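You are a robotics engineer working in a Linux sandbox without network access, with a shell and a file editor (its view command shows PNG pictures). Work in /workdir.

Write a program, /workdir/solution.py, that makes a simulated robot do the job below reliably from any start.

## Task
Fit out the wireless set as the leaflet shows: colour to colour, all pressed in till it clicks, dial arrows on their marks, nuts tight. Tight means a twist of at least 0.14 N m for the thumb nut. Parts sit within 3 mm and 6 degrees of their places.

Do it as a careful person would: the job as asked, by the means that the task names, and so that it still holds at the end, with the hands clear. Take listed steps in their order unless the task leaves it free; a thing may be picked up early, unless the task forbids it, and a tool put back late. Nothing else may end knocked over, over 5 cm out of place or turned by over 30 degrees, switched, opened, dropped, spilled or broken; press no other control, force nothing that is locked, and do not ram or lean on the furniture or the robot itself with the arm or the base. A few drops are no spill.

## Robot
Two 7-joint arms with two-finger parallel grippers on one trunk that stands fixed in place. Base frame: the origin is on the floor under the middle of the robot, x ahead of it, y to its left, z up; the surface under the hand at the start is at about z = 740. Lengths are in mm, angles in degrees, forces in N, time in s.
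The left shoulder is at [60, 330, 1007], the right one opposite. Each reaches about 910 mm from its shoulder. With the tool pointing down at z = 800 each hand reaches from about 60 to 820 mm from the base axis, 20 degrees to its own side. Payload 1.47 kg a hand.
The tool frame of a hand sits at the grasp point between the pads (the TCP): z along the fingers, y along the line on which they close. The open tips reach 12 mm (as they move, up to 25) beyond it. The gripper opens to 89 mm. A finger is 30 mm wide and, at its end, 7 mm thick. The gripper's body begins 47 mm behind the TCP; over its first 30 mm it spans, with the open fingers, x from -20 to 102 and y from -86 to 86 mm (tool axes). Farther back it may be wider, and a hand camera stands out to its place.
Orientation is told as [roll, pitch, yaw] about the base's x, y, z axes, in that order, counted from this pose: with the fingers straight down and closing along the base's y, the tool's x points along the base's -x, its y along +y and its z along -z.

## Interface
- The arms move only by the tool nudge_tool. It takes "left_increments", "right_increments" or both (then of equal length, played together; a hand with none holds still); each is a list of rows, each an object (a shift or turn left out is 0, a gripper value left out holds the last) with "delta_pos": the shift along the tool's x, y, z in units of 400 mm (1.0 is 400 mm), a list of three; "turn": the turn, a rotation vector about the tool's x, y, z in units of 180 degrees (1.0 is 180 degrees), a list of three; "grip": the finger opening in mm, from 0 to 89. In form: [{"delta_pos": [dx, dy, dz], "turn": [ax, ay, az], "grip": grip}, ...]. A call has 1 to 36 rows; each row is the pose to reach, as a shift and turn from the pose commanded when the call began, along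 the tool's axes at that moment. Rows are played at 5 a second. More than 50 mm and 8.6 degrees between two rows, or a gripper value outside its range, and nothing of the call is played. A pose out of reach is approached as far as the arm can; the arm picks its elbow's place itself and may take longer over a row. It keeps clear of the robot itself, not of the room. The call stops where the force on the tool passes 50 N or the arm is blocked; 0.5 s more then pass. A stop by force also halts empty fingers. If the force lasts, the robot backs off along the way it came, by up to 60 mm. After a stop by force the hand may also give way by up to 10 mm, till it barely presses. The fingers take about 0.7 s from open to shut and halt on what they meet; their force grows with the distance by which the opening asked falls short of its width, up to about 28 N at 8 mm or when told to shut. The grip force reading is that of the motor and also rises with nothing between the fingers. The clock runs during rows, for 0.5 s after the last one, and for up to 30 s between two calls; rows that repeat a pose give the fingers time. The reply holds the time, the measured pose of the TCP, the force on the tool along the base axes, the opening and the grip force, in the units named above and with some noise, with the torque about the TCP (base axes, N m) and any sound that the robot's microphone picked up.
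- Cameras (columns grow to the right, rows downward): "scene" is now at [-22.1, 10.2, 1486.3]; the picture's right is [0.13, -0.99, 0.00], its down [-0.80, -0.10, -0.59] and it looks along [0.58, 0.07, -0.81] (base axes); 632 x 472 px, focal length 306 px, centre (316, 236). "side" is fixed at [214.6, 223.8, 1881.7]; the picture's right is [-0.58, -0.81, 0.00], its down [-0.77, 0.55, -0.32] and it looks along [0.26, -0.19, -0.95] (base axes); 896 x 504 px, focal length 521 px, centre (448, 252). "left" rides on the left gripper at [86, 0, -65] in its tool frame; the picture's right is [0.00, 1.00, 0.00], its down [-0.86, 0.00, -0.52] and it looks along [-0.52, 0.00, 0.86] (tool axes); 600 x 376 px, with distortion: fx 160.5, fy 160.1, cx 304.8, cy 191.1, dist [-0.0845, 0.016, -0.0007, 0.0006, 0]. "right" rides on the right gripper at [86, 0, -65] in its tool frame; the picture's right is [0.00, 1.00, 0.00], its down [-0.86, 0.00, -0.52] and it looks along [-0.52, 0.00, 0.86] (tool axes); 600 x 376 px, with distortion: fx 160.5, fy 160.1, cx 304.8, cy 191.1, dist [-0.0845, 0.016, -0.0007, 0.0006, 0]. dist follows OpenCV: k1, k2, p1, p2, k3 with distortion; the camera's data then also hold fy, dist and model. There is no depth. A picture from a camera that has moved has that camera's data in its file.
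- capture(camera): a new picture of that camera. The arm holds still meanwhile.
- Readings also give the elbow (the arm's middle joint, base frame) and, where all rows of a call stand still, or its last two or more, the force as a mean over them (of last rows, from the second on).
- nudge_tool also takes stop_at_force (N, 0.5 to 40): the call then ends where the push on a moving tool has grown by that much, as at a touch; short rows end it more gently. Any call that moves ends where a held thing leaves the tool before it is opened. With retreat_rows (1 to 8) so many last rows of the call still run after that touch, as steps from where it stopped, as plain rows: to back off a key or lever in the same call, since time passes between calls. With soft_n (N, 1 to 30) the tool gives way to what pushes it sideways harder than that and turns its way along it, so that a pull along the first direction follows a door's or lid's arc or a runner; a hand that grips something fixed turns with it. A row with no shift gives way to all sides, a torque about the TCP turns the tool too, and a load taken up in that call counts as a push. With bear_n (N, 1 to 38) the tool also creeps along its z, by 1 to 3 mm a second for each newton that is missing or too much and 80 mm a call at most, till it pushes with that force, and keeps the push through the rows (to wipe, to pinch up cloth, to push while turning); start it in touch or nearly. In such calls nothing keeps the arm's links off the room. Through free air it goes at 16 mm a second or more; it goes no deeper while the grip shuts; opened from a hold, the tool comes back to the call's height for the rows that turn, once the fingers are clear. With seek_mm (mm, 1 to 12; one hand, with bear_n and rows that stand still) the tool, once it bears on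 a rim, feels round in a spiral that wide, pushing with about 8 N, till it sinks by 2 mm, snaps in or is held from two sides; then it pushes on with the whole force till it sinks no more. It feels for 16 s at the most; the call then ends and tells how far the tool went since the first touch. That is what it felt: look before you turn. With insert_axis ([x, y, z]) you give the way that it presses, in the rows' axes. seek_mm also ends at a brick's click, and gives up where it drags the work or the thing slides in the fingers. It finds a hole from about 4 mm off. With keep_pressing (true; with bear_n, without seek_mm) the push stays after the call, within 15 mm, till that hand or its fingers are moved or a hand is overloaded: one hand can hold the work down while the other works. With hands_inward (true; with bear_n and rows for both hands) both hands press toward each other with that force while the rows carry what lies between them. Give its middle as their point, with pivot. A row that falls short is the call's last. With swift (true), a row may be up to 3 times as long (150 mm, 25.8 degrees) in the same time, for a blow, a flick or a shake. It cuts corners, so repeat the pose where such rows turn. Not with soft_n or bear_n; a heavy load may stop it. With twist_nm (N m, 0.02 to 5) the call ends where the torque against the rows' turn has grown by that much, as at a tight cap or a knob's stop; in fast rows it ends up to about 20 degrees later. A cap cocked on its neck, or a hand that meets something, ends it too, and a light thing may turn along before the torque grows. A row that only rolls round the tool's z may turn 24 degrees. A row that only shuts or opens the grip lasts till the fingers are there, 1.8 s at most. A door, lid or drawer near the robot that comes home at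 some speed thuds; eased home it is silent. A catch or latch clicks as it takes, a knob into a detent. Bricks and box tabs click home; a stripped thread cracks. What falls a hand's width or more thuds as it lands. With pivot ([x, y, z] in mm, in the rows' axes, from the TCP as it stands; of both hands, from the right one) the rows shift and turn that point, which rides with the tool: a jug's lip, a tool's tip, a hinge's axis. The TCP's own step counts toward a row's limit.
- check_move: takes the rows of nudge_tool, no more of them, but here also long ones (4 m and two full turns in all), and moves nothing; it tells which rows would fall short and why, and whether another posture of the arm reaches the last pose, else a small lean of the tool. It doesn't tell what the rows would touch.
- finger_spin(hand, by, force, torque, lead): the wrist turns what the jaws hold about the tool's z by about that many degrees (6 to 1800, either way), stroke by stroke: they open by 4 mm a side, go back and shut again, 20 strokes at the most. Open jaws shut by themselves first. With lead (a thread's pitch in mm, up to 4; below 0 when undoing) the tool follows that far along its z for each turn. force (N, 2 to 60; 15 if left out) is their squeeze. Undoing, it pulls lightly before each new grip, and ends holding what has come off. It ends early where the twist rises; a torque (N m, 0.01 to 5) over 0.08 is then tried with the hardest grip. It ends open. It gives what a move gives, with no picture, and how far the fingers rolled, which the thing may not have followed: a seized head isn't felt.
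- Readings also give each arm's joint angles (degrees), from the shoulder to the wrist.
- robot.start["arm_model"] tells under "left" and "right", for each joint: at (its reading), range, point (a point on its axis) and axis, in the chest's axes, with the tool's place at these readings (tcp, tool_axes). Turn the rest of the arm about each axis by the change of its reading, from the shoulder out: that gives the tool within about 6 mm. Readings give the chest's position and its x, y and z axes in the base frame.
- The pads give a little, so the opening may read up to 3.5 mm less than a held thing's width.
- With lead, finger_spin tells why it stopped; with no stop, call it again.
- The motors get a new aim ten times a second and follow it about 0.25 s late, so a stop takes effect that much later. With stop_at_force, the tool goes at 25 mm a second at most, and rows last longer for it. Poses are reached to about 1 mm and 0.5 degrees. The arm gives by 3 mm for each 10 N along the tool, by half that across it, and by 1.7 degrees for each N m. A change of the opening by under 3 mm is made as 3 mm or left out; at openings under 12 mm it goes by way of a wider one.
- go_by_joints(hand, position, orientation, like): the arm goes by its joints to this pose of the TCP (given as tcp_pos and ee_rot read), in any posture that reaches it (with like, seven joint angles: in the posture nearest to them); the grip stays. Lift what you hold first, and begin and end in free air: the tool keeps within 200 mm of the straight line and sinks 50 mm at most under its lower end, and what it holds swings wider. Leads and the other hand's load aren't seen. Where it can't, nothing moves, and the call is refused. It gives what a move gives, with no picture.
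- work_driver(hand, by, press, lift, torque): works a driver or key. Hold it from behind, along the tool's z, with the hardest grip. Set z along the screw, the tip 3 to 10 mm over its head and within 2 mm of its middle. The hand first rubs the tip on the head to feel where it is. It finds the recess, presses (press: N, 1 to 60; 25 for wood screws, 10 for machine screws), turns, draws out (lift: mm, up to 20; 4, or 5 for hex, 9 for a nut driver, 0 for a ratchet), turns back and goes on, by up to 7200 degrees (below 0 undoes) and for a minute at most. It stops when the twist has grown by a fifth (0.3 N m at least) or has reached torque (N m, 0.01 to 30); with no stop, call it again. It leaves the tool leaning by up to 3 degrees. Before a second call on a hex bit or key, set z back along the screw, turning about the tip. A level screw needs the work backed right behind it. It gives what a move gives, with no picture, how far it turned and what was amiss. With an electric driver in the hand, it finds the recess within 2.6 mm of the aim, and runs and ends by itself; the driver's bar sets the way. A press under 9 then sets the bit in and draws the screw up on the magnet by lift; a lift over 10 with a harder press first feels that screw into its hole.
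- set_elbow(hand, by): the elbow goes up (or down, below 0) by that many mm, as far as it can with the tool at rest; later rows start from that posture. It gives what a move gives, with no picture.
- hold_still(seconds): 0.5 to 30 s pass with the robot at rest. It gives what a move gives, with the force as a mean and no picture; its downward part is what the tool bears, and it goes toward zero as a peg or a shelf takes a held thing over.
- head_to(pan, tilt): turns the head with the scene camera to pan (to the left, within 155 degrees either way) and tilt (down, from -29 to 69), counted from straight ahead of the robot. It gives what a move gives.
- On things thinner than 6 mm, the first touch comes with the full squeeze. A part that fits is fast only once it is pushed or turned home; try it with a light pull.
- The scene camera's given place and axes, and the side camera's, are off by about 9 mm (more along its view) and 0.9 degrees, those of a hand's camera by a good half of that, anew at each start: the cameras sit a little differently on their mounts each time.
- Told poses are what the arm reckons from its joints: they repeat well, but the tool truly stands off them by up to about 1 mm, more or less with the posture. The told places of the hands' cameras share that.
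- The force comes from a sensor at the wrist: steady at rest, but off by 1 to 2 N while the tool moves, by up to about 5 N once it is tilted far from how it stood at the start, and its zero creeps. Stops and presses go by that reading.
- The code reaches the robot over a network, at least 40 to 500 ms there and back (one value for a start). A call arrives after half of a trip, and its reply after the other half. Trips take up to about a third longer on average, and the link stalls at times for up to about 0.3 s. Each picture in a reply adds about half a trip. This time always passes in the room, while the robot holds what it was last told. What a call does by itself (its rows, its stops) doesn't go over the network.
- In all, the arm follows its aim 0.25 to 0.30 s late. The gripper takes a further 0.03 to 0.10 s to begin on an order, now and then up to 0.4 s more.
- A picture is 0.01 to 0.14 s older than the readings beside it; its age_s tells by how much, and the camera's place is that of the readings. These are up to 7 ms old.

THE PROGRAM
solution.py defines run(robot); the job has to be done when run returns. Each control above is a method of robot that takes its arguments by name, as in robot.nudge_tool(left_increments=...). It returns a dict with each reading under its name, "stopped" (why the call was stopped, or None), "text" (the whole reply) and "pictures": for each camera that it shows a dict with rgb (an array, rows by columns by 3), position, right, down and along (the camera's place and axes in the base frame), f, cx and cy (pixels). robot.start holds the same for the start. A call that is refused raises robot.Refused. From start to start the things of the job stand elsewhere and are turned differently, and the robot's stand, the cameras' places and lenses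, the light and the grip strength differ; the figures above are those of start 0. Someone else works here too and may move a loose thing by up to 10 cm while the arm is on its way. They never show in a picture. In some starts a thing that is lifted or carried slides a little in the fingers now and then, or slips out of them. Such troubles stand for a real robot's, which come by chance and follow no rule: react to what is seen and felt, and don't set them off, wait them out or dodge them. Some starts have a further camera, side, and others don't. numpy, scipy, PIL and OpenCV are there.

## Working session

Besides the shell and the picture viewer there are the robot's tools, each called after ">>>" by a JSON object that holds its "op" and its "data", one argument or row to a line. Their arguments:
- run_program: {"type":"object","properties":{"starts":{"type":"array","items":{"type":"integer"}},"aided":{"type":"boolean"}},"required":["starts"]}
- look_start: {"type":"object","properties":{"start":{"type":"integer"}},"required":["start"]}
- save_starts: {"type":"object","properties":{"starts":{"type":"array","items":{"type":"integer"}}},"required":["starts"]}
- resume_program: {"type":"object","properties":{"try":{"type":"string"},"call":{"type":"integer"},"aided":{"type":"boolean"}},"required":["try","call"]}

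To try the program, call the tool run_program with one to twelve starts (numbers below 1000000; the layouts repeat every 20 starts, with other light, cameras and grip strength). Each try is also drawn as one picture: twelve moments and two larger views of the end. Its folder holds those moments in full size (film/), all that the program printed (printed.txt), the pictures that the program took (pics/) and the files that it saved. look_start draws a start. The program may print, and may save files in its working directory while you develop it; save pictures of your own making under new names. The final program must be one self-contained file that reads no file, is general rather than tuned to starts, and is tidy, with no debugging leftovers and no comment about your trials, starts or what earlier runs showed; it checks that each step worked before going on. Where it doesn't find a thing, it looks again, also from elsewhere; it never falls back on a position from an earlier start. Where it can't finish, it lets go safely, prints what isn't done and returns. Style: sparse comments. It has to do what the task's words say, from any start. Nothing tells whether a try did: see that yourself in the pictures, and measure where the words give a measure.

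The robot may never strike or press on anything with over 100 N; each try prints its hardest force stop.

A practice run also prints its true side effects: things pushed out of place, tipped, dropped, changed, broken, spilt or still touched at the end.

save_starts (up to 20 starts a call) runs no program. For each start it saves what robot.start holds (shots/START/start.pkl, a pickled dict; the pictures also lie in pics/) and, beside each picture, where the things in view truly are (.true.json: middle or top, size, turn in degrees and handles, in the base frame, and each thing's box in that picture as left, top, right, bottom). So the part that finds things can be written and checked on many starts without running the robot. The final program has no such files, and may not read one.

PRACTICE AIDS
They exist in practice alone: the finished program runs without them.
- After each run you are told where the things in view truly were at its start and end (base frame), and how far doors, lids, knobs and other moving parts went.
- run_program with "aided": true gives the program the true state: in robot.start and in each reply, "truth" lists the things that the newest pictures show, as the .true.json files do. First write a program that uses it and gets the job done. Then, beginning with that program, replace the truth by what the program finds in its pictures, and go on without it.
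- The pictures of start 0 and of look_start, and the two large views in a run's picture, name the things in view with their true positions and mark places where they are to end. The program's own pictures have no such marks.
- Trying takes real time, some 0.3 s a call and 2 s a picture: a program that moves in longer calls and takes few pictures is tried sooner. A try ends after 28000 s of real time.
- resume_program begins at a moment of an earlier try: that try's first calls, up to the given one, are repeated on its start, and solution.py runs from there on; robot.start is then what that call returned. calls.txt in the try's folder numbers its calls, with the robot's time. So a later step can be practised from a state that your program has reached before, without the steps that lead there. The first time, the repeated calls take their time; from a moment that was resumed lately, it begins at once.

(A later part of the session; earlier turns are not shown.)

```bash
cd /workdir && cat src/e_case.py src/f_shape.py src/g_fit.py
```

```text
# ---------------------------------------------------------------- the set

TABLE, TRAY, PANEL = 740.0, 756.0, 818.0
SWATCHES = {"silver": (170, 170, 170), "blue": (40, 70, 170), "orange": (200, 100, 40), "green": (40, 120, 50),
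         "red": (160, 35, 35), "cream": (210, 200, 175), "yellow": (200, 170, 30), "brass": (150, 115, 40)}
VALVE_SOCKETS = [("silver", -135, 78), ("blue", -45, 78), ("silver", 45, 78), ("orange", 135, 78)]
COIL_SOCKETS = [("green", -155, 5), ("red", -95, 5), ("cream", -35, 5)]
PLUG_SOCKETS = [("red", -165, -75), ("yellow", -130, -75), ("blue", -95, -75)]
KNOB_SHAFTS, DIAL_SHAFTS = [(-45, -75), (163, -75)], [(25, -75), (100, -75)]
STUDS, CLIPS = [(90, 5), (160, 5)], (25, 5)

# paint, x, y, radius and level of the disc on the panel, radius and top of the post on it
FITTINGS = ([(paint, x, y, 24, 818.4, 17.7, 835.8) for paint, x, y in VALVE_SOCKETS]
            + [(paint, x, y + dy, 9, 818.4, 5.7, 831) for paint, x, y in COIL_SOCKETS for dy in (-9.6, 9.6)]
            + [(paint, x, y, 11, 818.4, 5.7, 831) for paint, x, y in PLUG_SOCKETS]
            + [("silver", x, y, 8, 820.1, 3, 834) for x, y in KNOB_SHAFTS + DIAL_SHAFTS]
            + [("brass", x, y, 8, 827, 2.5, 844) for x, y in STUDS]
            + [("silver", x, y, 2.7, 819, 0.1, 819) for x in (-179, 179) for y in (-104, 104)])
POSTS = union(post(r, PANEL, top, x, y) for _, x, y, _, _, r, top in FITTINGS[:-4])
CLIP_SOLIDS = union(box((CLIPS[0] + 18.5 * side, CLIPS[0] + 31 * side), (CLIPS[1] - 9, CLIPS[1] + 9), (PANEL, 839)) for side in (-1, 1))
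CASE = box((-195, 195), (-120, 120), (TABLE, PANEL))


def circle(count):
    angles = np.linspace(0, 2 * np.pi, count, endpoint=False)
    return np.c_[np.cos(angles), np.sin(angles), np.zeros(count)]


def level_grid(frame, half_x, half_y, z, step):
    xs, ys = np.meshgrid(np.arange(-half_x, half_x + 1e-3, step), np.arange(-half_y, half_y + 1e-3, step))
    return carry(frame, np.dstack([xs, ys, np.full(xs.shape, z)]))


def detail(image, fine, coarse):
    return cv2.GaussianBlur(image, (0, 0), fine) - cv2.GaussianBlur(image, (0, 0), coarse)


def spot_case(views, step=4):
    """The case's frame, from where the pattern of its fittings matches best, and that match."""
    pattern = np.full((241, 391, 3), 50, np.float32)
    for paint, x, y, radius, _, inner, _ in FITTINGS:
        cv2.circle(pattern, (round(x + 195), round(y + 120)), round(radius), SWATCHES[paint], -1)
        cv2.circle(pattern, (round(x + 195), round(y + 120)), round(inner * 0.7), (60, 50, 30), -1)
    pattern = detail(pattern, step, 4 * step)[4:-4:step, 3:-3:step]
    best = (-1, None)
    for yaw in range(0, 360, 3):
        grid = level_grid(pose(spin(Z, yaw), [550, 100, 0]), 560, 560, PANEL + 6, step)
        match = 0
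        for view in views:
            plan = detail(view.sample(view.project(grid)), 0.8, 4)
            match = match + cv2.dilate(np.maximum(cv2.matchTemplate(plan, pattern, cv2.TM_CCOEFF_NORMED), 0), np.ones((2, 2))) ** 2
        row, col = np.unravel_index(match.argmax(), match.shape)
        centre = grid[row + pattern.shape[0] // 2, col + pattern.shape[1] // 2]
        if match.max() > best[0]:
            best = (match.max(), pose(spin(Z, yaw), centre * (1, 1, 0)))
    return best[1], np.sqrt(best[0] / len(views))


def edge_normals(view, points, tangents, outward):
    """Pixels of outline points, and the outline's normals in the picture."""
    pixels = view.project(points)
    along = unit(view.project(points + 0.1 * tangents) - pixels)
    normals = along[..., ::-1] * (1, -1)
    return pixels, normals * np.sign(dot(normals, view.project(points + 0.1 * outward) - pixels))[..., None]


def strongest(strength, offsets):
    """The offset of each row's peak, to a fraction of a step, and its height (0 at a row's end)."""
    strength = ndimage.gaussian_filter1d(strength, 1.0, axis=1)
    peak, rows = strength.argmax(axis=1), np.arange(len(strength))
    k = np.clip(peak, 1, len(offsets) - 2)
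    a, b, c = strength[rows, k - 1], strength[rows, k], strength[rows, k + 1]
    fraction = np.clip(0.5 * (a - c) / np.minimum(a - 2 * b + c, -1e-6), -1, 1)
    return offsets[k] + fraction * (offsets[1] - offsets[0]), np.where(k == peak, b, 0)


def panel_edges(view, case, reach, cover=Solids()):
    """Rim points of the fittings (case frame) with the edges that the picture shows near them."""
    ring = circle(24)
    rims = [(x, y, z, r) for _, x, y, r, z, _, _ in FITTINGS]
    if reach < 4:
        rims += [(x, y, top, r) for _, x, y, _, _, r, top in FITTINGS if r > 5]
    rims = np.array(rims)
    points = (rims[:, None, :3] + rims[:, None, 3:] * ring).reshape(-1, 3)
    outward = np.tile(ring, (len(rims), 1))
    eye = carry(inverse(case), [view.eye])[0]
    far_side = dot(outward, unit(eye - points)) < 0.1
    world, out = carry(case, points), outward @ case[:3, :3].T
    good = (far_side | (points[:, 2] < 825)) & (np.linalg.norm(points - eye, axis=1) < 300)
    good &= ~(POSTS + cover).hide(points + 0.3 * Z - 1.2 * outward * (points[:, 2:] < 825), eye) & view.shows(world)
    pixels, normals = edge_normals(view, world[good], np.cross(Z, out[good]), out[good])
    offsets = np.arange(-reach - 1, reach + 1.01, 0.5)
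    profile = view.sample(pixels[:, None] + normals[:, None] * offsets[:, None])
    drop = profile[:, :-4] - profile[:, 4:]
    shift, height = strongest(np.linalg.norm(drop, axis=2) * (drop.max(axis=2) > -drop.min(axis=2)), offsets[2:-2])
    found = height > 25
    return points[good][found], (pixels + normals * shift[:, None])[found], normals[found]


def calibrate(views, case, cameras=(), reaches=(12, 9, 7, 5, 4, 3, 2, 2), cover=Solids()):
    """Fit the case's frame, and these cameras, to the views; gives the frame and which of the edges agree."""
    def apply(x):
        for camera, six in zip(cameras, x[4:].reshape(-1, 6)):
            camera.mount = twist(six)
        return case @ twist([x[0], x[1], 0, 0, 0, x[2]])

    def misfit(x):
        frame = apply(x)
        errors = [dot(view.project(carry(frame, points)) - pixels, normals) + x[3] for view, (points, pixels, normals) in zip(views, edges)]
        return np.concatenate(errors + [x / spread])

    spread = np.r_[np.multiply((1, 1, 0.1), reaches[0] ** 2 / 7), 0.3, np.tile([6, 6, 10, 0.7, 0.7, 0.7], len(cameras))]
    x = np.zeros(len(spread))
    for reach in reaches:
        edges = [panel_edges(view, apply(x), reach, cover) for view in views]
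        fit = least_squares(misfit, x, loss="cauchy", f_scale=max(0.3, reach / 6), max_nfev=8, x_scale=spread)
        x = fit.x
    return apply(x), np.abs(fit.fun[:-len(x)]) < 0.6


def balance(views, case, camera):
    """Take the camera's tone of steel from the washers under the shafts."""
    washers = carry(case, np.concatenate([circle(16) * 5.7 + (x, y, 821) for x, y in KNOB_SHAFTS + DIAL_SHAFTS]))
    colours = [view.sample(view.project(washers[view.shows(washers, POSTS.moved(case)) & (np.linalg.norm(washers - view.eye, axis=1) < 240)]))
               for view in views if view.camera is camera]
    camera.steel = tone(np.median(np.concatenate(colours), axis=0))


# ---------------------------------------------------------------- shapes

class Shape:
    """What a part looks like: its sharp or painted rims, its round flanks, and samples of its skin."""

    def __init__(self, spacing):
        self.spacing, self.solids = spacing, Solids()
        self.rims, self.flanks, self.skin = np.zeros((0, 20)), np.zeros((0, 11)), np.zeros((0, 8))

    def add_rims(self, points, tangents, faces):
        """Each of the two faces is a normal, a way from the rim into it, and a paint."""
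        columns = [points, tangents] + [c for normal, into, paint in faces for c in (normal, into, [PAINTS.index(paint)])]
        self.rims = np.r_[self.rims, np.hstack([np.broadcast_to(c, (len(points), np.shape(c)[-1])) for c in columns])]

    def add_skin(self, points, normals, paint, area):
        rest = np.tile([PAINTS.index(paint), area / len(points)], (len(points), 1))
        self.skin = np.r_[self.skin, np.c_[points, np.broadcast_to(normals, points.shape), rest]]

    def lathe(self, profile, frame=np.eye(4), solid=True):
        """A turned piece; the profile lists radius, height and the paint that follows, outside to its right."""
        rot, corners = frame[:3, :3], np.array([corner[:2] for corner in profile], float)
        ways, lengths = unit(np.diff(corners, axis=0)), np.linalg.norm(np.diff(corners, axis=0), axis=1)

        def ring(r, z, least):
            out = circle(max(least, round(6.3 * r / self.spacing)))
            return carry(frame, out * r + z * Z), lambda dr, dz: (out * dr + dz * Z) @ rot.T

        for k, (dr, dz) in enumerate(ways):
            paint, count = profile[k][2], max(1, round(lengths[k] / self.spacing))
            (r, z), before = corners[k], ways[k - 1]
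            if k and (before @ ways[k] < 0.85 or paint != profile[k - 1][2]):
                points, along = ring(r, z, 8)
                faces = [(along(before[1], -before[0]), along(*-before), profile[k - 1][2]), (along(dz, -dr), along(dr, dz), paint)]
                self.add_rims(points, np.cross(rot[:, 2], along(1, 0)), faces)
            for r, z in corners[k] + np.outer((np.arange(count) + 0.5) / count * lengths[k], ways[k]):
                points, along = ring(r, z, 6)
                self.add_skin(points[::2], along(dz, -dr)[::2], paint, 6.3 * r * lengths[k] / count)
                if dz > 0.3:
                    rows = [np.r_[carry(frame, [z * Z])[0], rot[:, 2], r, dz, -dr, side, PAINTS.index(paint)] for side in (-1, 1)]
                    self.flanks = np.r_[self.flanks, rows]
            if dz > 0.3 and solid:
                self.solids += post(corners[k:k + 2, 0].mean(), *corners[k:k + 2, 1]).moved(frame)
        return self

    def block(self, xs, ys, zs, paint):
        solid = box(xs, ys, zs)
        centre, half = solid.frames[0, :3, 3], solid.halves[0]
        for k, (a, b) in itertools.product(range(3), itertools.product((-1, 1), repeat=2)):
            along, first, second = np.roll(np.eye(3), -k, axis=0) * [[1], [a], [b]]
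            count = max(2, round(2 * half[k] / self.spacing))
            line = centre + np.outer(((np.arange(count) + 0.5) / count * 2 - 1) * half[k], along)
            self.add_rims(line + (first + second) * half, along, [(first, -second, paint), (second, -first, paint)])
            self.add_skin(line + (first + second / 2) * half, first, paint, 2 * half[k] * abs(second @ half))
        self.solids += solid
        return self

    def decal(self, corners, spots, z, paint, ground):
        """A painted polygon, counter-clockwise, on a face that looks up; the spots lie well inside it."""
        corners = np.c_[corners, np.full(len(corners), z)]
        self.skin = self.skin[(np.abs(self.skin[:, 2] - z) > 0.6) | (np.abs(self.skin[:, 0]) > 7)]
        self.add_skin(np.c_[spots, np.full(len(spots), z)], Z, paint, 300)
        for a, b in zip(corners, np.roll(corners, -1, axis=0)):
            count, inward = round(np.linalg.norm(b - a) / 2.5), np.cross(Z, unit(b - a))
            self.add_rims(a + np.outer((np.arange(count) + 0.5) / count, b - a), unit(b - a), [(Z, inward, paint), (Z, -inward, ground)])
        return self

    @cached_property
    def hull(self):
        points = np.r_[self.rims[:, :3], self.skin[:, :3]]
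        return points[self.solids.distance(points) < 3]

    def covered(self, points, eyes):
        return self.solids.grown(-0.6).hide(points, np.broadcast_to(eyes, points.shape))

    def outline(self, eyes):
        """For eyes[n, 3] in the shape's frame: edge points, tangents, outward ways, paints inside and outside, and which are seen."""
        eyes = eyes[:, None]
        rims = np.broadcast_to(self.rims, (len(eyes),) + self.rims.shape)
        sight = unit(eyes - rims[..., :3])
        first, second = dot(sight, rims[..., 6:9]), dot(sight, rims[..., 13:16])
        face = np.where((first > second)[..., None], rims[..., 6:20], np.roll(rims[..., 6:20], 7, axis=-1))
        beyond = np.where(np.minimum(first, second) > 0.05, face[..., 13], 0)
        centre, axis, (r, nr, nz, side, paint) = self.flanks[:, :3], self.flanks[:, 3:6], self.flanks[:, 6:].T
        height = dot(eyes - centre, axis)
        toward = eyes - centre - height[..., None] * axis
        cos = (r * nr - height * nz) / (nr * np.linalg.norm(toward, axis=-1) + 1e-6)
        out = unit(toward) * cos[..., None] + np.cross(axis, unit(toward)) * (side * np.sqrt(np.maximum(1 - cos ** 2, 0)))[..., None]
        rows = [(rims[..., :3], centre + out * r[:, None]),
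                (rims[..., 3:6], axis * nr[:, None] - out * nz[:, None]),
                (-face[..., 3:6], out * nr[:, None] + axis * nz[:, None]),
                (face[..., 6], paint + 0 * cos), (beyond, 0 * cos),
                (np.maximum(first, second) > 0.12, np.abs(cos) < 0.97)]
        points, tangents, outward, inside, outside, seen = (np.concatenate(pair, axis=1) for pair in rows)
        seen &= ~self.covered(points + unit(eyes - points), eyes)
        return points, tangents, outward, inside.astype(int), outside.astype(int), seen


def coil_shape(paint, radius):
    shape = Shape(7).lathe([(14.5, 0, "none"), (14.5, -9.5, paint), (radius, -9.5, paint), (radius, 9.5, paint), (14.5, 9.5, "none"),
                            (14.5, 0, "none")], pose(spin(Y, 90)))
    shape.block((-7, 7), (-15.5, 15.5), (-radius - 13.5, 4 - radius), "black")
    for y in (-9.6, 9.6):
        shape.lathe([(0, 0, "brass"), (1.8, 0, "brass"), (1.8, 12, "none")], pose(pos=[0, y, -radius - 25.5]), solid=False)
    return shape


def plug_shape(paint):
    return Shape(4).lathe([(0, -19, "brass"), (1.8, -19, "brass"), (1.8, -8, paint), (6.5, -8, paint), (7, 5, paint), (6.9, 16, paint),
                           (5.2, 18.7, paint), (0, 18.7, paint)])


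def valve_shape(paint, extra):
    neck = [(12.2, -20.5), (13.1, -12), (17.2, 0), (20.7, 12)]
    dome = [(21.9, 20), (20.6, 28), (18.9, 32), (16.6, 36), (12.7, 40), (7, 43.3), (1.8, 45)]
    bulb = [(r, z + extra * (z + 20.5) / 40.5) for r, z in neck] + [(r, z + extra) for r, z in dome]
    shape = Shape(5).lathe([(0, -48, "brown"), (12.9, -48, "brown"), (12.9, -20.6, "brown")] + [(r, z, paint) for r, z in bulb])
    return shape.lathe([(1.7, 45 + extra, paint), (1.1, 52 + extra, paint)], solid=False)


COIL_RADII = {"green": 36, "red": 32, "cream": 28}
SHAPES = {
    "link": Shape(6).block((-45, 45), (-7.9, 7.9), (-2.4, 2.4), "copper"),
    "nut": Shape(3.5).lathe([(0, -7.5, "hole"), (2.2, -7.5, "brass"), (7, -7.5, "brass"), (7, -3.3, "brass"), (10.8, -3.3, "brass"),
                             (11, 7.5, "brass"), (2.2, 7.5, "hole"), (0, 7.5, "hole")]),
    "cartridge": Shape(4).lathe([(0, -28.3, "silver"), (5.6, -28.3, "silver"), (5.7, -18.4, "cream"), (6.1, -17, "cream"), (6.1, 17, "cream"),
                                 (5.7, 18.4, "silver"), (5.6, 28.3, "silver"), (0, 28.3, "silver")]),
    "knob": Shape(4).lathe([(0, -11.3, "hole"), (2.5, -11.3, "cream"), (12, -11.3, "cream"), (12, 10.6, "cream"), (0, 11.5, "cream")]),
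    "dial": Shape(7).lathe([(0, -11.3, "black"), (30.8, -11.3, "black"), (30.8, -9.8, "black"), (16.8, -7.8, "black"), (16.7, 10.3, "black"),
                            (0, 11, "black")]).decal([(0, 14), (-5.6, 3), (-2.3, 3), (-2.3, -12), (2.3, -12), (2.3, 3), (5.6, 3)],
                                                     [(0, 9), (-2.2, 5.5), (2.2, 5.5), (0, 0), (0, -5), (0, -9)], 11, "white", "black"),
    **{f"{paint} plug": plug_shape(paint) for paint, _, _ in PLUG_SOCKETS},
    **{f"{paint} coil": coil_shape(paint, radius) for paint, radius in COIL_RADII.items()},
    "silver valve": valve_shape("silver", 0), "blue valve": valve_shape("blue", 0), "orange valve": valve_shape("orange", 12),
}


# ---------------------------------------------------------------- fitting shapes to pictures

def sightlines(shape, frames, view, cover):
    """The outline points of the shape at frames[n] that the view shows, with the way across each edge."""
    points, tangents, outward, inside, outside, seen = shape.outline(carry(inverse(frames), [view.eye])[:, 0])
    which, rot = np.nonzero(seen)[0], frames[np.nonzero(seen)[0], :3, :3]
    points = turned(rot, points[seen]) + frames[which, :3, 3]
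    across = unit(np.cross(points - view.eye, turned(rot, tangents[seen])))
    across *= np.sign(dot(across, turned(rot, outward[seen])))[:, None]
    good = view.shows(points, cover)
    pixels = view.project(points[good])
    stride = (view.project((points + 0.1 * across)[good]) - pixels) * 10
    return which[good], points[good], across[good], pixels, stride, inside[seen][good], outside[seen][good]


def edge_strength(view, pixels, gap, inside, outside):
    """How well the picture shows an edge from one paint to the other at pixels[n, k], looking a gap to both sides."""
    inner, outer = view.sample(pixels - gap), view.sample(pixels + gap)
    contrast = np.linalg.norm(inner - outer, axis=-1) / (np.mean(inner + outer, axis=-1) / 2 + 60)
    inside, outside = inside[:, None], outside[:, None]
    own, past = view.paint(pixels - 1.5 * gap, inside), view.paint(pixels + 1.5 * gap, np.where(outside > 0, outside, inside))
    return contrast, (0.15 + 0.85 * own) * np.where(outside > 0, 0.15 + 0.85 * past, 1 - 0.7 * past)


def refine(shape, frames, views, reaches, cover=Solids(), stiffness=None):
    """Pull poses frames[n] onto the edges in the views, searching ever less far (mm)."""
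    start = frames
    stiffness = np.diag([0.01] * 3 + [0.002] * 3) if stiffness is None else stiffness
    for reach in reaches:
        rows = []
        for view in views:
            which, points, across, pixels, stride, inside, outside = sightlines(shape, frames, view, cover)
            scale, offsets = np.linalg.norm(stride, axis=1), np.linspace(-reach, reach, 17)
            gap = unit(stride) * np.maximum(1, scale * reach / 8)[:, None]
            contrast, match = edge_strength(view, pixels[:, None] + stride[:, None] * offsets[:, None], gap[:, None], inside, outside)
            match = ndimage.maximum_filter1d(match, 3, axis=1)
            shift, height = strongest(contrast ** 0.5 * match * (1 - 0.4 * (offsets / reach) ** 2), offsets)
            lever = np.radians(np.cross(points - frames[which, :3, 3], across))
            rows.append(np.c_[which, across, lever, shift, np.minimum(height / 0.4, 1) ** 3 * scale ** 2])
        rows = np.concatenate(rows)
        which, slope, shift, trust = rows[:, 0].astype(int), rows[:, 1:7], rows[:, 7], rows[:, 8]
        member = (which == np.arange(len(frames))[:, None]).astype(float)
        drift = np.c_[frames[:, :3, 3] - start[:, :3, 3], Rotation.from_matrix(frames[:, :3, :3] @ start[:, :3, :3].swapaxes(1, 2)).as_rotvec(degrees=True)]
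        step = np.zeros((len(frames), 6))
        for tolerance in (0.8, 0.4, 0.3):
            weights = member * trust / (1 + ((dot(slope, step[which]) - shift) / (tolerance * reach)) ** 2)
            normal = (weights @ (slope[:, :, None] * slope[:, None]).reshape(-1, 36)).reshape(-1, 6, 6)
            step = np.linalg.solve(normal + stiffness + 0.01 * np.eye(6), (weights @ (slope * shift[:, None]) - drift @ stiffness)[..., None])[..., 0]
        frames = pose(Rotation.from_rotvec(step[:, 3:], degrees=True).as_matrix() @ frames[:, :3, :3], frames[:, :3, 3] + step[:, :3])
    return frames


def edge_score(shape, frames, views, cover=Solids(), slack=0.0):
    """The share of each pose's outline that the views bear out."""
    total, count = np.zeros((2, len(frames)))
    for view in views:
        which, _, _, pixels, stride, inside, outside = sightlines(shape, frames, view, cover)
        gap = unit(stride) * (1 + slack * np.linalg.norm(stride, axis=1, keepdims=True))
        contrast, match = edge_strength(view, pixels[:, None], gap[:, None], inside, outside)
        weight = np.where(inside == outside, 0.08, 1) * np.linalg.norm(stride, axis=1)
        total += np.bincount(which, weight * (match * contrast / (contrast + 0.15))[:, 0], len(frames))
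        count += np.bincount(which, weight, len(frames))
    return total / (count + 5)


def skin_points(shape, frames, view, cover):
    points, normals, paints, areas = shape.skin[:, :3], shape.skin[:, 3:6], shape.skin[:, 6].astype(int), shape.skin[:, 7]
    eyes = carry(inverse(frames), [view.eye])
    facing = dot(unit(eyes - points), normals)
    which, k = np.nonzero((facing > 0.3) & (paints > 0) & ~shape.covered(points + normals + 0 * eyes, eyes))
    world = turned(frames[which, :3, :3], points[k]) + frames[which, :3, 3]
    good = view.shows(world, cover)
    weight = areas[k] * facing[which, k] / np.sum((world - view.eye) ** 2, axis=1) * view.focus[0] ** 2
    return which[good], view.project(world[good]), paints[k][good], weight[good]


def skin_score(shape, frames, views, cover=Solids()):
    """How well each pose's skin has its paints in the views; small patches count for more than their area."""
    total, seen = np.zeros((2, len(frames) * len(PAINTS)))
    for view in views:
        which, pixels, paints, weight = skin_points(shape, frames, view, cover)
        total += np.bincount(which * len(PAINTS) + paints, weight * view.paint(pixels, paints), len(total))
        seen += np.bincount(which * len(PAINTS) + paints, weight, len(total))
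    total, seen = total.reshape(len(frames), -1), seen.reshape(len(frames), -1)
    return np.sum(total / np.sqrt(seen + 1e-6), axis=1) / (np.sum(np.sqrt(seen), axis=1) + 1)


def resting_turns(tilts, step):
    """Rotations that lean a part's axis by each of these tilts toward all sides."""
    return np.array([spin(Z, yaw) @ spin(Y, tilt) for tilt in tilts
                     for yaw in np.linspace(0, 360, max(1, round(360 * np.sin(np.radians(tilt)) / step)), endpoint=False)])
```

```bash
cd /workdir && cat src/h_room.py src/i_find.py
```

```text
# ---------------------------------------------------------------- the work place

LEVEL = np.diag([0.01, 0.01, 1e5, 1e5, 1e5, 0.01])
TRAY_SHAPE, RACK_SHAPE = Shape(20).block((-160, 160), (-95, 95), (-16, 0), "pine"), Shape(6)
for ring in itertools.product((36, 121), (-42.5, 42.5)):
    RACK_SHAPE.lathe([(20.5, 0, "pine"), (20.5, 6, "pine"), (15, 6, "pine"), (15, 0, "pine")], pose(pos=[*ring, 0]))


def blend(views, points, read, cover, reach=1e4, wanted=None):
    """The mean of what read(view, pixels) gives at each point, the near views counting most, and its weight."""
    total, weight = 0, np.zeros(points.shape[:-1] + (1,), np.float32)
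    for view in views:
        distance = np.linalg.norm(points - view.eye, axis=-1)
        seen = distance < reach
        if wanted:
            seen[seen] = wanted(view.eye, points[seen])
        seen[seen] = view.shows(points[seen], cover)
        trust = (250 / np.maximum(distance[seen, None], 220)) ** 3
        values = read(view, view.project(points[seen])[:, None])
        total = total + np.zeros(points.shape[:-1] + values.shape[1:], np.float32)
        total[seen] += trust * values
        weight[seen] += trust
    return total / (weight + 0.01), weight[..., 0]


def painted(*paints):
    return lambda view, pixels: view.paint(pixels, np.array([PAINTS.index(paint) for paint in paints]))


def corners_of(solids):
    signs = np.array(list(itertools.product((-1, 1), repeat=3)))
    return carry(solids.frames, solids.halves[:, None] * signs).reshape(-1, 3)


def leaning_wall(x, right, left):
    """What bounds a card stand whose foot begins at x."""
    return box((0, 400), (right, left), (0, 268)).moved(pose(spin(Y, 9), [x, 0, TABLE]))


def find_tray(views, case, end, step=5):
    """The frame of the top of the tray beyond this end of the case: the oblong of pale pine that stands out best."""
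    def pale(view, pixels):
        return (painted("pine")(view, pixels) + ramp(view.tones(pixels)[0] + 0.4, 1.0)) / 2

    middle, (a, b), best = case @ pose(spin(Z, 90), [340 * end, 0, TRAY]), (160 // step, 95 // step), (-9, None)
    for yaw in range(-21, 22, 3):
        frame = middle @ pose(spin(Z, yaw))
        layer, weight = blend(views, level_grid(frame, 300, 220, 0, step), pale, CASE.moved(case))
        layer = np.dstack([layer[..., 0], np.ones(weight.shape, np.float32)]) * (weight[..., None] > 0.01)

        def mean(along, across, dx=0, dy=0):
            sums = np.roll(cv2.blur(layer, (along, across)), (-dy, -dx), axis=(0, 1))[b + 4:-b - 4, a + 4:-a - 4]
            return (sums[..., 0] + 0.03) / (sums[..., 1] + 0.06)

        sides = [mean(3, 2 * b, dx=s * (a - 1)) - mean(3, 2 * b, dx=s * (a + 2)) for s in (-1, 1)]
        sides += [mean(2 * a, 3, dy=s * (b - 1)) - mean(2 * a, 3, dy=s * (b + 2)) for s in (-1, 1)]
        score = np.mean(sides, axis=0) + np.min(sides, axis=0) / 2 + mean(2 * a, 2 * b) / 2
        row, col = np.unravel_index(score.argmax(), score.shape)
        if score.max() > best[0]:
            best = score.max(), frame @ pose(pos=[(col + a + 4) * step - 300, (row + b + 4) * step - 220, 0])
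    return best[1]


class Room:
    """The table with the case and the trays on it, and the bounds within which the hands keep."""

    def __init__(self, case, trays=()):
        self.case, self.trays, self.extras = case, trays, Solids()
        low, high = self.spread()
        self.near, self.right, self.left, self.far = low[0] - 150, low[1] - 400, high[1] + 400, high[0]
        self.back = leaning_wall(self.far - 5, -2000, 2000)

    def blocks(self):
        return CASE.moved(self.case) + union(TRAY_SHAPE.solids.moved(tray) for tray in self.trays)

    def spread(self):
        return np.sort(corners_of(self.blocks()), axis=0)[[0, -1]]

    def ground(self):
        table = box((self.near - 6, self.far + 400), (self.right - 6, self.left + 6), (TABLE - 60, TABLE))
        return table + self.blocks() + self.extras + (POSTS + CLIP_SOLIDS).moved(self.case)

    def walls(self):
        beside = [box((0, 1500), (edge + way * gap, edge + way * 900), (0, top))
                  for edge, way in ((self.right, -1), (self.left, 1)) for gap, top in ((50, 800), (260, 1100))]
        return self.back + union(beside)

    def level(self, points):
        """The height of the table, tray or panel at these places."""
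        blocks = self.blocks()
        over = blocks.distances(points * (1, 1, 0) + (TABLE + 8) * Z) < 0
        return np.max(np.where(over, blocks.frames[:, 2, 3] + blocks.halves[:, 2], TABLE), axis=-1)

    def inside(self, points, by=0.0):
        return (points[..., 0] > self.near + by) & (points[..., 1] > self.right + by) & (points[..., 1] < self.left - by)

    def measure(self, views, step=3):
        """Refine the trays, and find the valve rack and the table's edges."""
        self.trays = refine(TRAY_SHAPE, self.trays, views, (10, 6, 4, 3, 2), CASE.moved(self.case), LEVEL)
        racks = np.concatenate([self.trays, self.trays @ pose(spin(Z, 180))])
        self.extras = RACK_SHAPE.solids.moved(racks[edge_score(RACK_SHAPE, racks, views).argmax()])
        low, high = self.spread()
        grid = level_grid(pose(pos=(low + high) / 2 * (1, 1, 0)), 450, 900, TABLE, step)
        wood, weight = blend(views, grid, painted("wood"), self.blocks().grown(2))
        wood, xs, ys = np.where(weight > 0.01, wood[..., 0], 0.5), grid[0, :, 0], grid[:, 0, 1]

        def edge(places, share, start, way):
            beyond = places[(way * (places - start) > 10) & (share < 0.3)]
            return way * np.min(way * beyond, initial=way * start + 250)

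        self.near, self.far = edge(xs, wood[(ys > low[1]) & (ys < high[1])].mean(axis=0), low[0], -1), high[0]
        share = wood[:, (xs > low[0]) & (xs < high[0])].mean(axis=1)
        self.right, self.left = edge(ys, share, low[1], -1), edge(ys, share, high[1], 1)

    def measure_back(self, views, cover, step=3):
        """Wall off what is not bare wood behind the work."""
        grid = level_grid(pose(pos=[self.far + 30, (self.left + self.right) / 2, 0]), 120, (self.left - self.right) / 2 - 15, TABLE, step)
        red, weight = blend(views, grid, lambda view, pixels: view.tones(pixels)[1], self.blocks().grown(2) + cover.grown(4))
        red, xs, ys, seen = red[..., 0], grid[0, :, 0], grid[:, 0, 1], weight > 0.02
        other = seen & (red < 0.45 * np.median(red[seen & (xs < self.far - 20)])) & (xs > self.far - 6)
        other = ndimage.binary_opening(other, np.ones((3, 2)))
        starts = ndimage.grey_closing(np.where(other, xs, xs[-1]).min(axis=1), 21, mode="nearest")
        starts = ndimage.grey_opening(starts, 11, mode="nearest") // 6 * 6
        cuts = np.r_[0, np.nonzero(np.diff(starts))[0] + 1, len(ys) - 1]
        self.back = union(leaning_wall(starts[a], ys[a] - 5, ys[b] + 5) for a, b in zip(cuts, cuts[1:]))


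# ---------------------------------------------------------------- finding the parts

@dataclass(eq=False)
class Patch:
    """How a part shows from above: a spot or ring of one paint, its heights, its places on the part, and the part's likely turns."""
    paint: str
    radius: float
    heights: tuple
    anchors: list
    turns: np.ndarray
    hole: float = 0.0


@dataclass(eq=False)
class Kind:
    """A kind of part: its patches, the tilts at which it rests, a match that leaves no doubt, and how high a holder may carry it."""
    name: str
    patches: list
    rests: tuple
    sure: float
    raised: float = 0.0
    round: bool = True

    @property
    def shape(self):
        return SHAPES[self.name]

    @property
    def sort(self):
        return self.name.split()[-1]

    @cached_property
    def grasps(self):
        return Grasps(self)


def spun(turns, step):
    return (turns[:, None] @ spin(Z, np.arange(0, 360, step))).reshape(-1, 3, 3)


def coil_patches(paint, radius):
    return [Patch(paint, radius, (16, 32), [0 * Z], spun(resting_turns((0, 25, 55), 24), 30) @ spin(Y, 90), 14),
            Patch(paint, 15, (56,), [(radius - 8) * Z], spin(Z, np.arange(0, 180, 12)))]


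REVERSE = pose(spin(Y, 180))
ANY_TURN = resting_turns((0, 22, 45, 68, 90, 112, 135, 158, 180), 22)
DIAL_TURNS = np.r_[spun(resting_turns((0, 22), 25), 24), resting_turns((70, 130, 180), 30)]
KINDS = {kind.name: kind for kind in [
    *[Kind(f"{paint} coil", coil_patches(paint, radius), (90, -90, 0), 0.45, round=False) for paint, radius in COIL_RADII.items()],
    *[Kind(f"{paint} valve", [Patch(paint, 19, (32, 56), np.outer((4, 18), Z), ANY_TURN)], (0, 82.5), 0.42) for paint in ("blue", "orange", "silver")],
    Kind("link", [Patch("copper", 8, (8,), np.outer((-32, -16, 0, 16, 32), X), spin(Z, np.arange(0, 180, 10)))], (0,), 0.55, 8, False),
    Kind("dial", [Patch("silver", 31, (8, 16), [-4 * Z], DIAL_TURNS)], (0, 180), 0.45),
    *[Kind(f"{paint} plug", [Patch(paint, 8, (8,), np.outer((0, 5, 10), Z), ANY_TURN)], (89, 180), 0.55) for paint, _, _ in PLUG_SOCKETS],
    Kind("nut", [Patch("brass", 10, (8,), [3 * Z], resting_turns((0, 45, 90, 135, 180), 45))], (0, 46, 90, 180), 0.55),
    Kind("knob", [Patch("cream", 12, (16,), [0 * Z], resting_turns((0, 45, 90, 135, 180), 30))], (0, 90, 180), 0.58),
    Kind("cartridge", [Patch("cream", 7, (8,), np.outer((-14, -7, 0, 7, 14), Z), resting_turns((90,), 12))], (90,), 0.5, 4)]}


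@dataclass(eq=False)
class Part:
    kind: Kind
    frame: np.ndarray = None
    score: float = 0.0
    seat: "Seat" = None
    troubles: int = 0
    fell_at: np.ndarray = None

    @property
    def solids(self):
        return Solids() if self.frame is None else self.kind.shape.solids.moved(self.frame)


def levelled(kind, frames):
    """Round parts spun about their axis till their y lies level."""
    return frames @ pose(spin(Z, np.degrees(np.arctan2(-frames[..., 2, 1], -frames[..., 2, 0])) * kind.round))


def gaps(kind, frames, ground):
    return ground.distance(carry(frames, kind.shape.hull)).min(axis=-1)


def settled(kind, frames, ground):
    """The nearest poses in which the part rests squarely."""
    ups = spin(Y, np.array(kind.rests))[:, 2] @ levelled(kind, frames)[:, :3, :3].swapaxes(1, 2)
    frames = pose(align(ups[np.arange(len(ups)), ups[..., 2].argmax(axis=1)], Z) @ frames[:, :3, :3], frames[:, :3, 3])
    gap = gaps(kind, frames, ground)
    return shifted(frames, np.outer(np.where(np.abs(gap - kind.raised) < np.abs(gap), kind.raised, 0) - gap, Z))


def match(kind, frames, views, cover, ground=None):
    """How well the views bear out each pose; less for one that floats above the ground or cuts into it."""
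    score = np.sqrt(edge_score(kind.shape, frames, views, cover) * skin_score(kind.shape, frames, views, cover))
    if ground is None:
        return score
    gap = gaps(kind, frames, ground)
    return score / np.sqrt(1 + (np.minimum(gap + 0.7, 0) / 4) ** 2 + (np.maximum(gap - kind.raised - 1, 0) / 12) ** 2)


def best_views(views, place, cover, count):
    seeing = [view for view in views if view.shows(place[None] + 6 * Z, cover)[0]]
    return sorted(seeing, key=lambda view: np.linalg.norm(view.eye - place))[:count]


def hole_depth(frame, views, cover):
    """Above zero if the middle of a knob's underside looks darker than the ring about it, below zero if it looks plain."""
    middles, ring = carry(frame, np.r_[circle(6) * 1.2, [0 * Z]] - 11.3 * Z), carry(frame, circle(12) * 6.5 - 11.3 * Z)
    total = 0.0
    for view in views:
        facing = dot(unit(middles[-1] - view.eye), frame[:3, 2])
        if facing > 0.4 and view.shows(middles - frame[:3, 2], cover).all():
            dark = np.percentile(view.tones(view.project(ring))[0], 30) - view.tones(view.project(middles))[0].min()
            total += np.clip(dark - 0.2, -0.2, 0.4) * (facing * 150 / np.linalg.norm(middles[-1] - view.eye)) ** 2
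    return total


def polish(kind, frames, views, cover, ground):
    """The best pose near these or their reverses, free or resting squarely, and its match."""
    free = refine(kind.shape, np.r_[frames, frames @ REVERSE], views, (4, 3, 2, 1.5), cover)
    square = refine(kind.shape, settled(kind, free, ground), views, (3, 2, 1.5), cover, LEVEL)
    frames = np.r_[free, square]
    scores = match(kind, frames, views, cover, ground) * np.repeat([1, 1.04], len(free))
    best = frames[scores.argmax()]
    if kind.name == "knob" and hole_depth(best @ REVERSE, views, cover) > hole_depth(best, views, cover):
        best = best @ REVERSE
    return best, scores.max()


def fit_at(kind, patch, place, views, cover, ground):
    """The best pose of a kind of part whose patch is near this place, and its match."""
    cover, ground = cover.near(place, 130), ground.near(place, 80)
    views = best_views(views, place, cover, 6)
    if len(views) < 2:
        return pose(pos=place), 0.0
    frames = np.concatenate([pose(patch.turns, place - patch.turns @ anchor) for anchor in patch.anchors])
    frames = shifted(frames, np.outer(np.clip(-gaps(kind, frames, ground), -10, 10), Z))
    rough = skin_score(kind.shape, frames, views[:3], cover) + edge_score(kind.shape, frames, views[:3], cover, slack=2.5)
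    rough /= 1 + (np.minimum(gaps(kind, frames, ground), 0) / 12) ** 2
    frames = refine(kind.shape, frames[np.argsort(-rough)[:12]], views, (patch.radius / 4 + 4, 5, 4), cover)
    return polish(kind, frames[np.argsort(-match(kind, frames, views, cover, ground))[:3]], views, cover, ground)


def stands_out(layer, patch, step):
    """How much more of the paint lies within the patch's outline than about it and in its hole."""
    size = round(1.5 * patch.radius / step) + 1
    radii = np.hypot(*np.mgrid[-size:size + 1, -size:size + 1]) * step
    inner = ramp(patch.radius - radii, step) * ramp(radii - patch.hole, step) if patch.hole else ramp(patch.radius - radii, step)
    outer = ramp(radii - patch.radius - step, step) * (radii <= size * step) + 4 * (radii < patch.hole - step)
    return cv2.filter2D(layer, -1, inner / inner.sum() - outer / outer.sum())


def leads(kinds, views, room, low, high, step=4):
    """For each kind, the patches that stand out between the bounds, with their places, best first."""
    def on_wood(eye, points):
        behind = eye + (points - eye) * ((eye[2] - TABLE) / (eye[2] - points[:, 2:]))
        return (room.inside(behind) & (CASE.moved(room.case).distance(behind + 20 * Z) > 0)) | (points[:, 2] > PANEL)

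    grid = level_grid(pose(pos=[*(low + high)[:2] / 2, 0]), *(high - low)[:2] / 2, 0, step)
    grid[..., 2] = room.level(grid)
    likely = (grid[..., 2] <= high[2]) * np.where(room.back.distance(grid + Z) > 0, 1, 0.3)
    wanted, layers = {(height, patch.paint) for kind in kinds for patch in kind.patches for height in patch.heights}, {}
    for height, group in itertools.groupby(sorted(wanted), key=lambda item: item[0]):
        paints = [paint for _, paint in group]
        volume, weight = blend(views, grid + height * Z, painted(*paints), room.blocks().grown(-1), 340, on_wood)
        layers.update({(paint, height): volume[..., k] * (weight > 0.3) for k, paint in enumerate(paints)})
    found = {kind: [] for kind in kinds}
    for kind in kinds:
        for patch in kind.patches:
            score = np.array([stands_out(layers[patch.paint, height], patch, step) * likely for height in patch.heights])
            span = round(2 * patch.radius / step) + 1
            peaks = (score == ndimage.maximum_filter(score, (3, span, span))) & (score > 0.1)
            places = (grid + np.array(patch.heights)[:, None, None, None] * Z)[peaks]
            found[kind] += [(value, patch, place) for value, place in zip(score[peaks], places)]
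    return {kind: [item[1:] for item in sorted(items, key=lambda item: -item[0])] for kind, items in found.items()}


def find_parts(parts, others, views, room, low, high):
    """Give each of the parts the pose between the bounds that matches best: the sure ones first, then the doubtful."""
    kinds, missing = [kind for kind in KINDS.values() if any(part.kind is kind for part in parts)], list(parts)
    waiting, fits = leads(kinds, views, room, low, high), []
    taken, ground = union(part.solids for part in others), room.ground()

    def accept(kind, frame, score):
        nonlocal taken
        part = next((part for part in missing if part.kind is kind), None)
        if part and room.inside(frame[:3, 3], 4) and gaps(kind, frame, taken) > -4 and taken.distance(frame[:3, 3]) > 0:
            part.frame, part.score = frame, score
            taken += part.solids
            missing.remove(part)

    for tries in (2, 3, 5):
        for kind in kinds:
            for _ in range(tries):
                waiting[kind] = [(patch, place) for patch, place in waiting[kind] if taken.distance(place) > 2]
                if waiting[kind] and any(part.kind is kind for part in missing):
                    frame, score = fit_at(kind, *waiting[kind].pop(0), views, ground.grown(-1) + taken, ground + taken)
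                    fits.append((kind, frame, score * (1 if room.back.distance(frame[:3, 3]) > 0 else 0.8)))
                    if fits[-1][2] > kind.sure:
                        accept(*fits.pop())
    for kind, frame, score in sorted(fits, key=lambda fit: -fit[2] / fit[0].sure):
        if score > 0.65 * kind.sure:
            accept(kind, frame, score)
```

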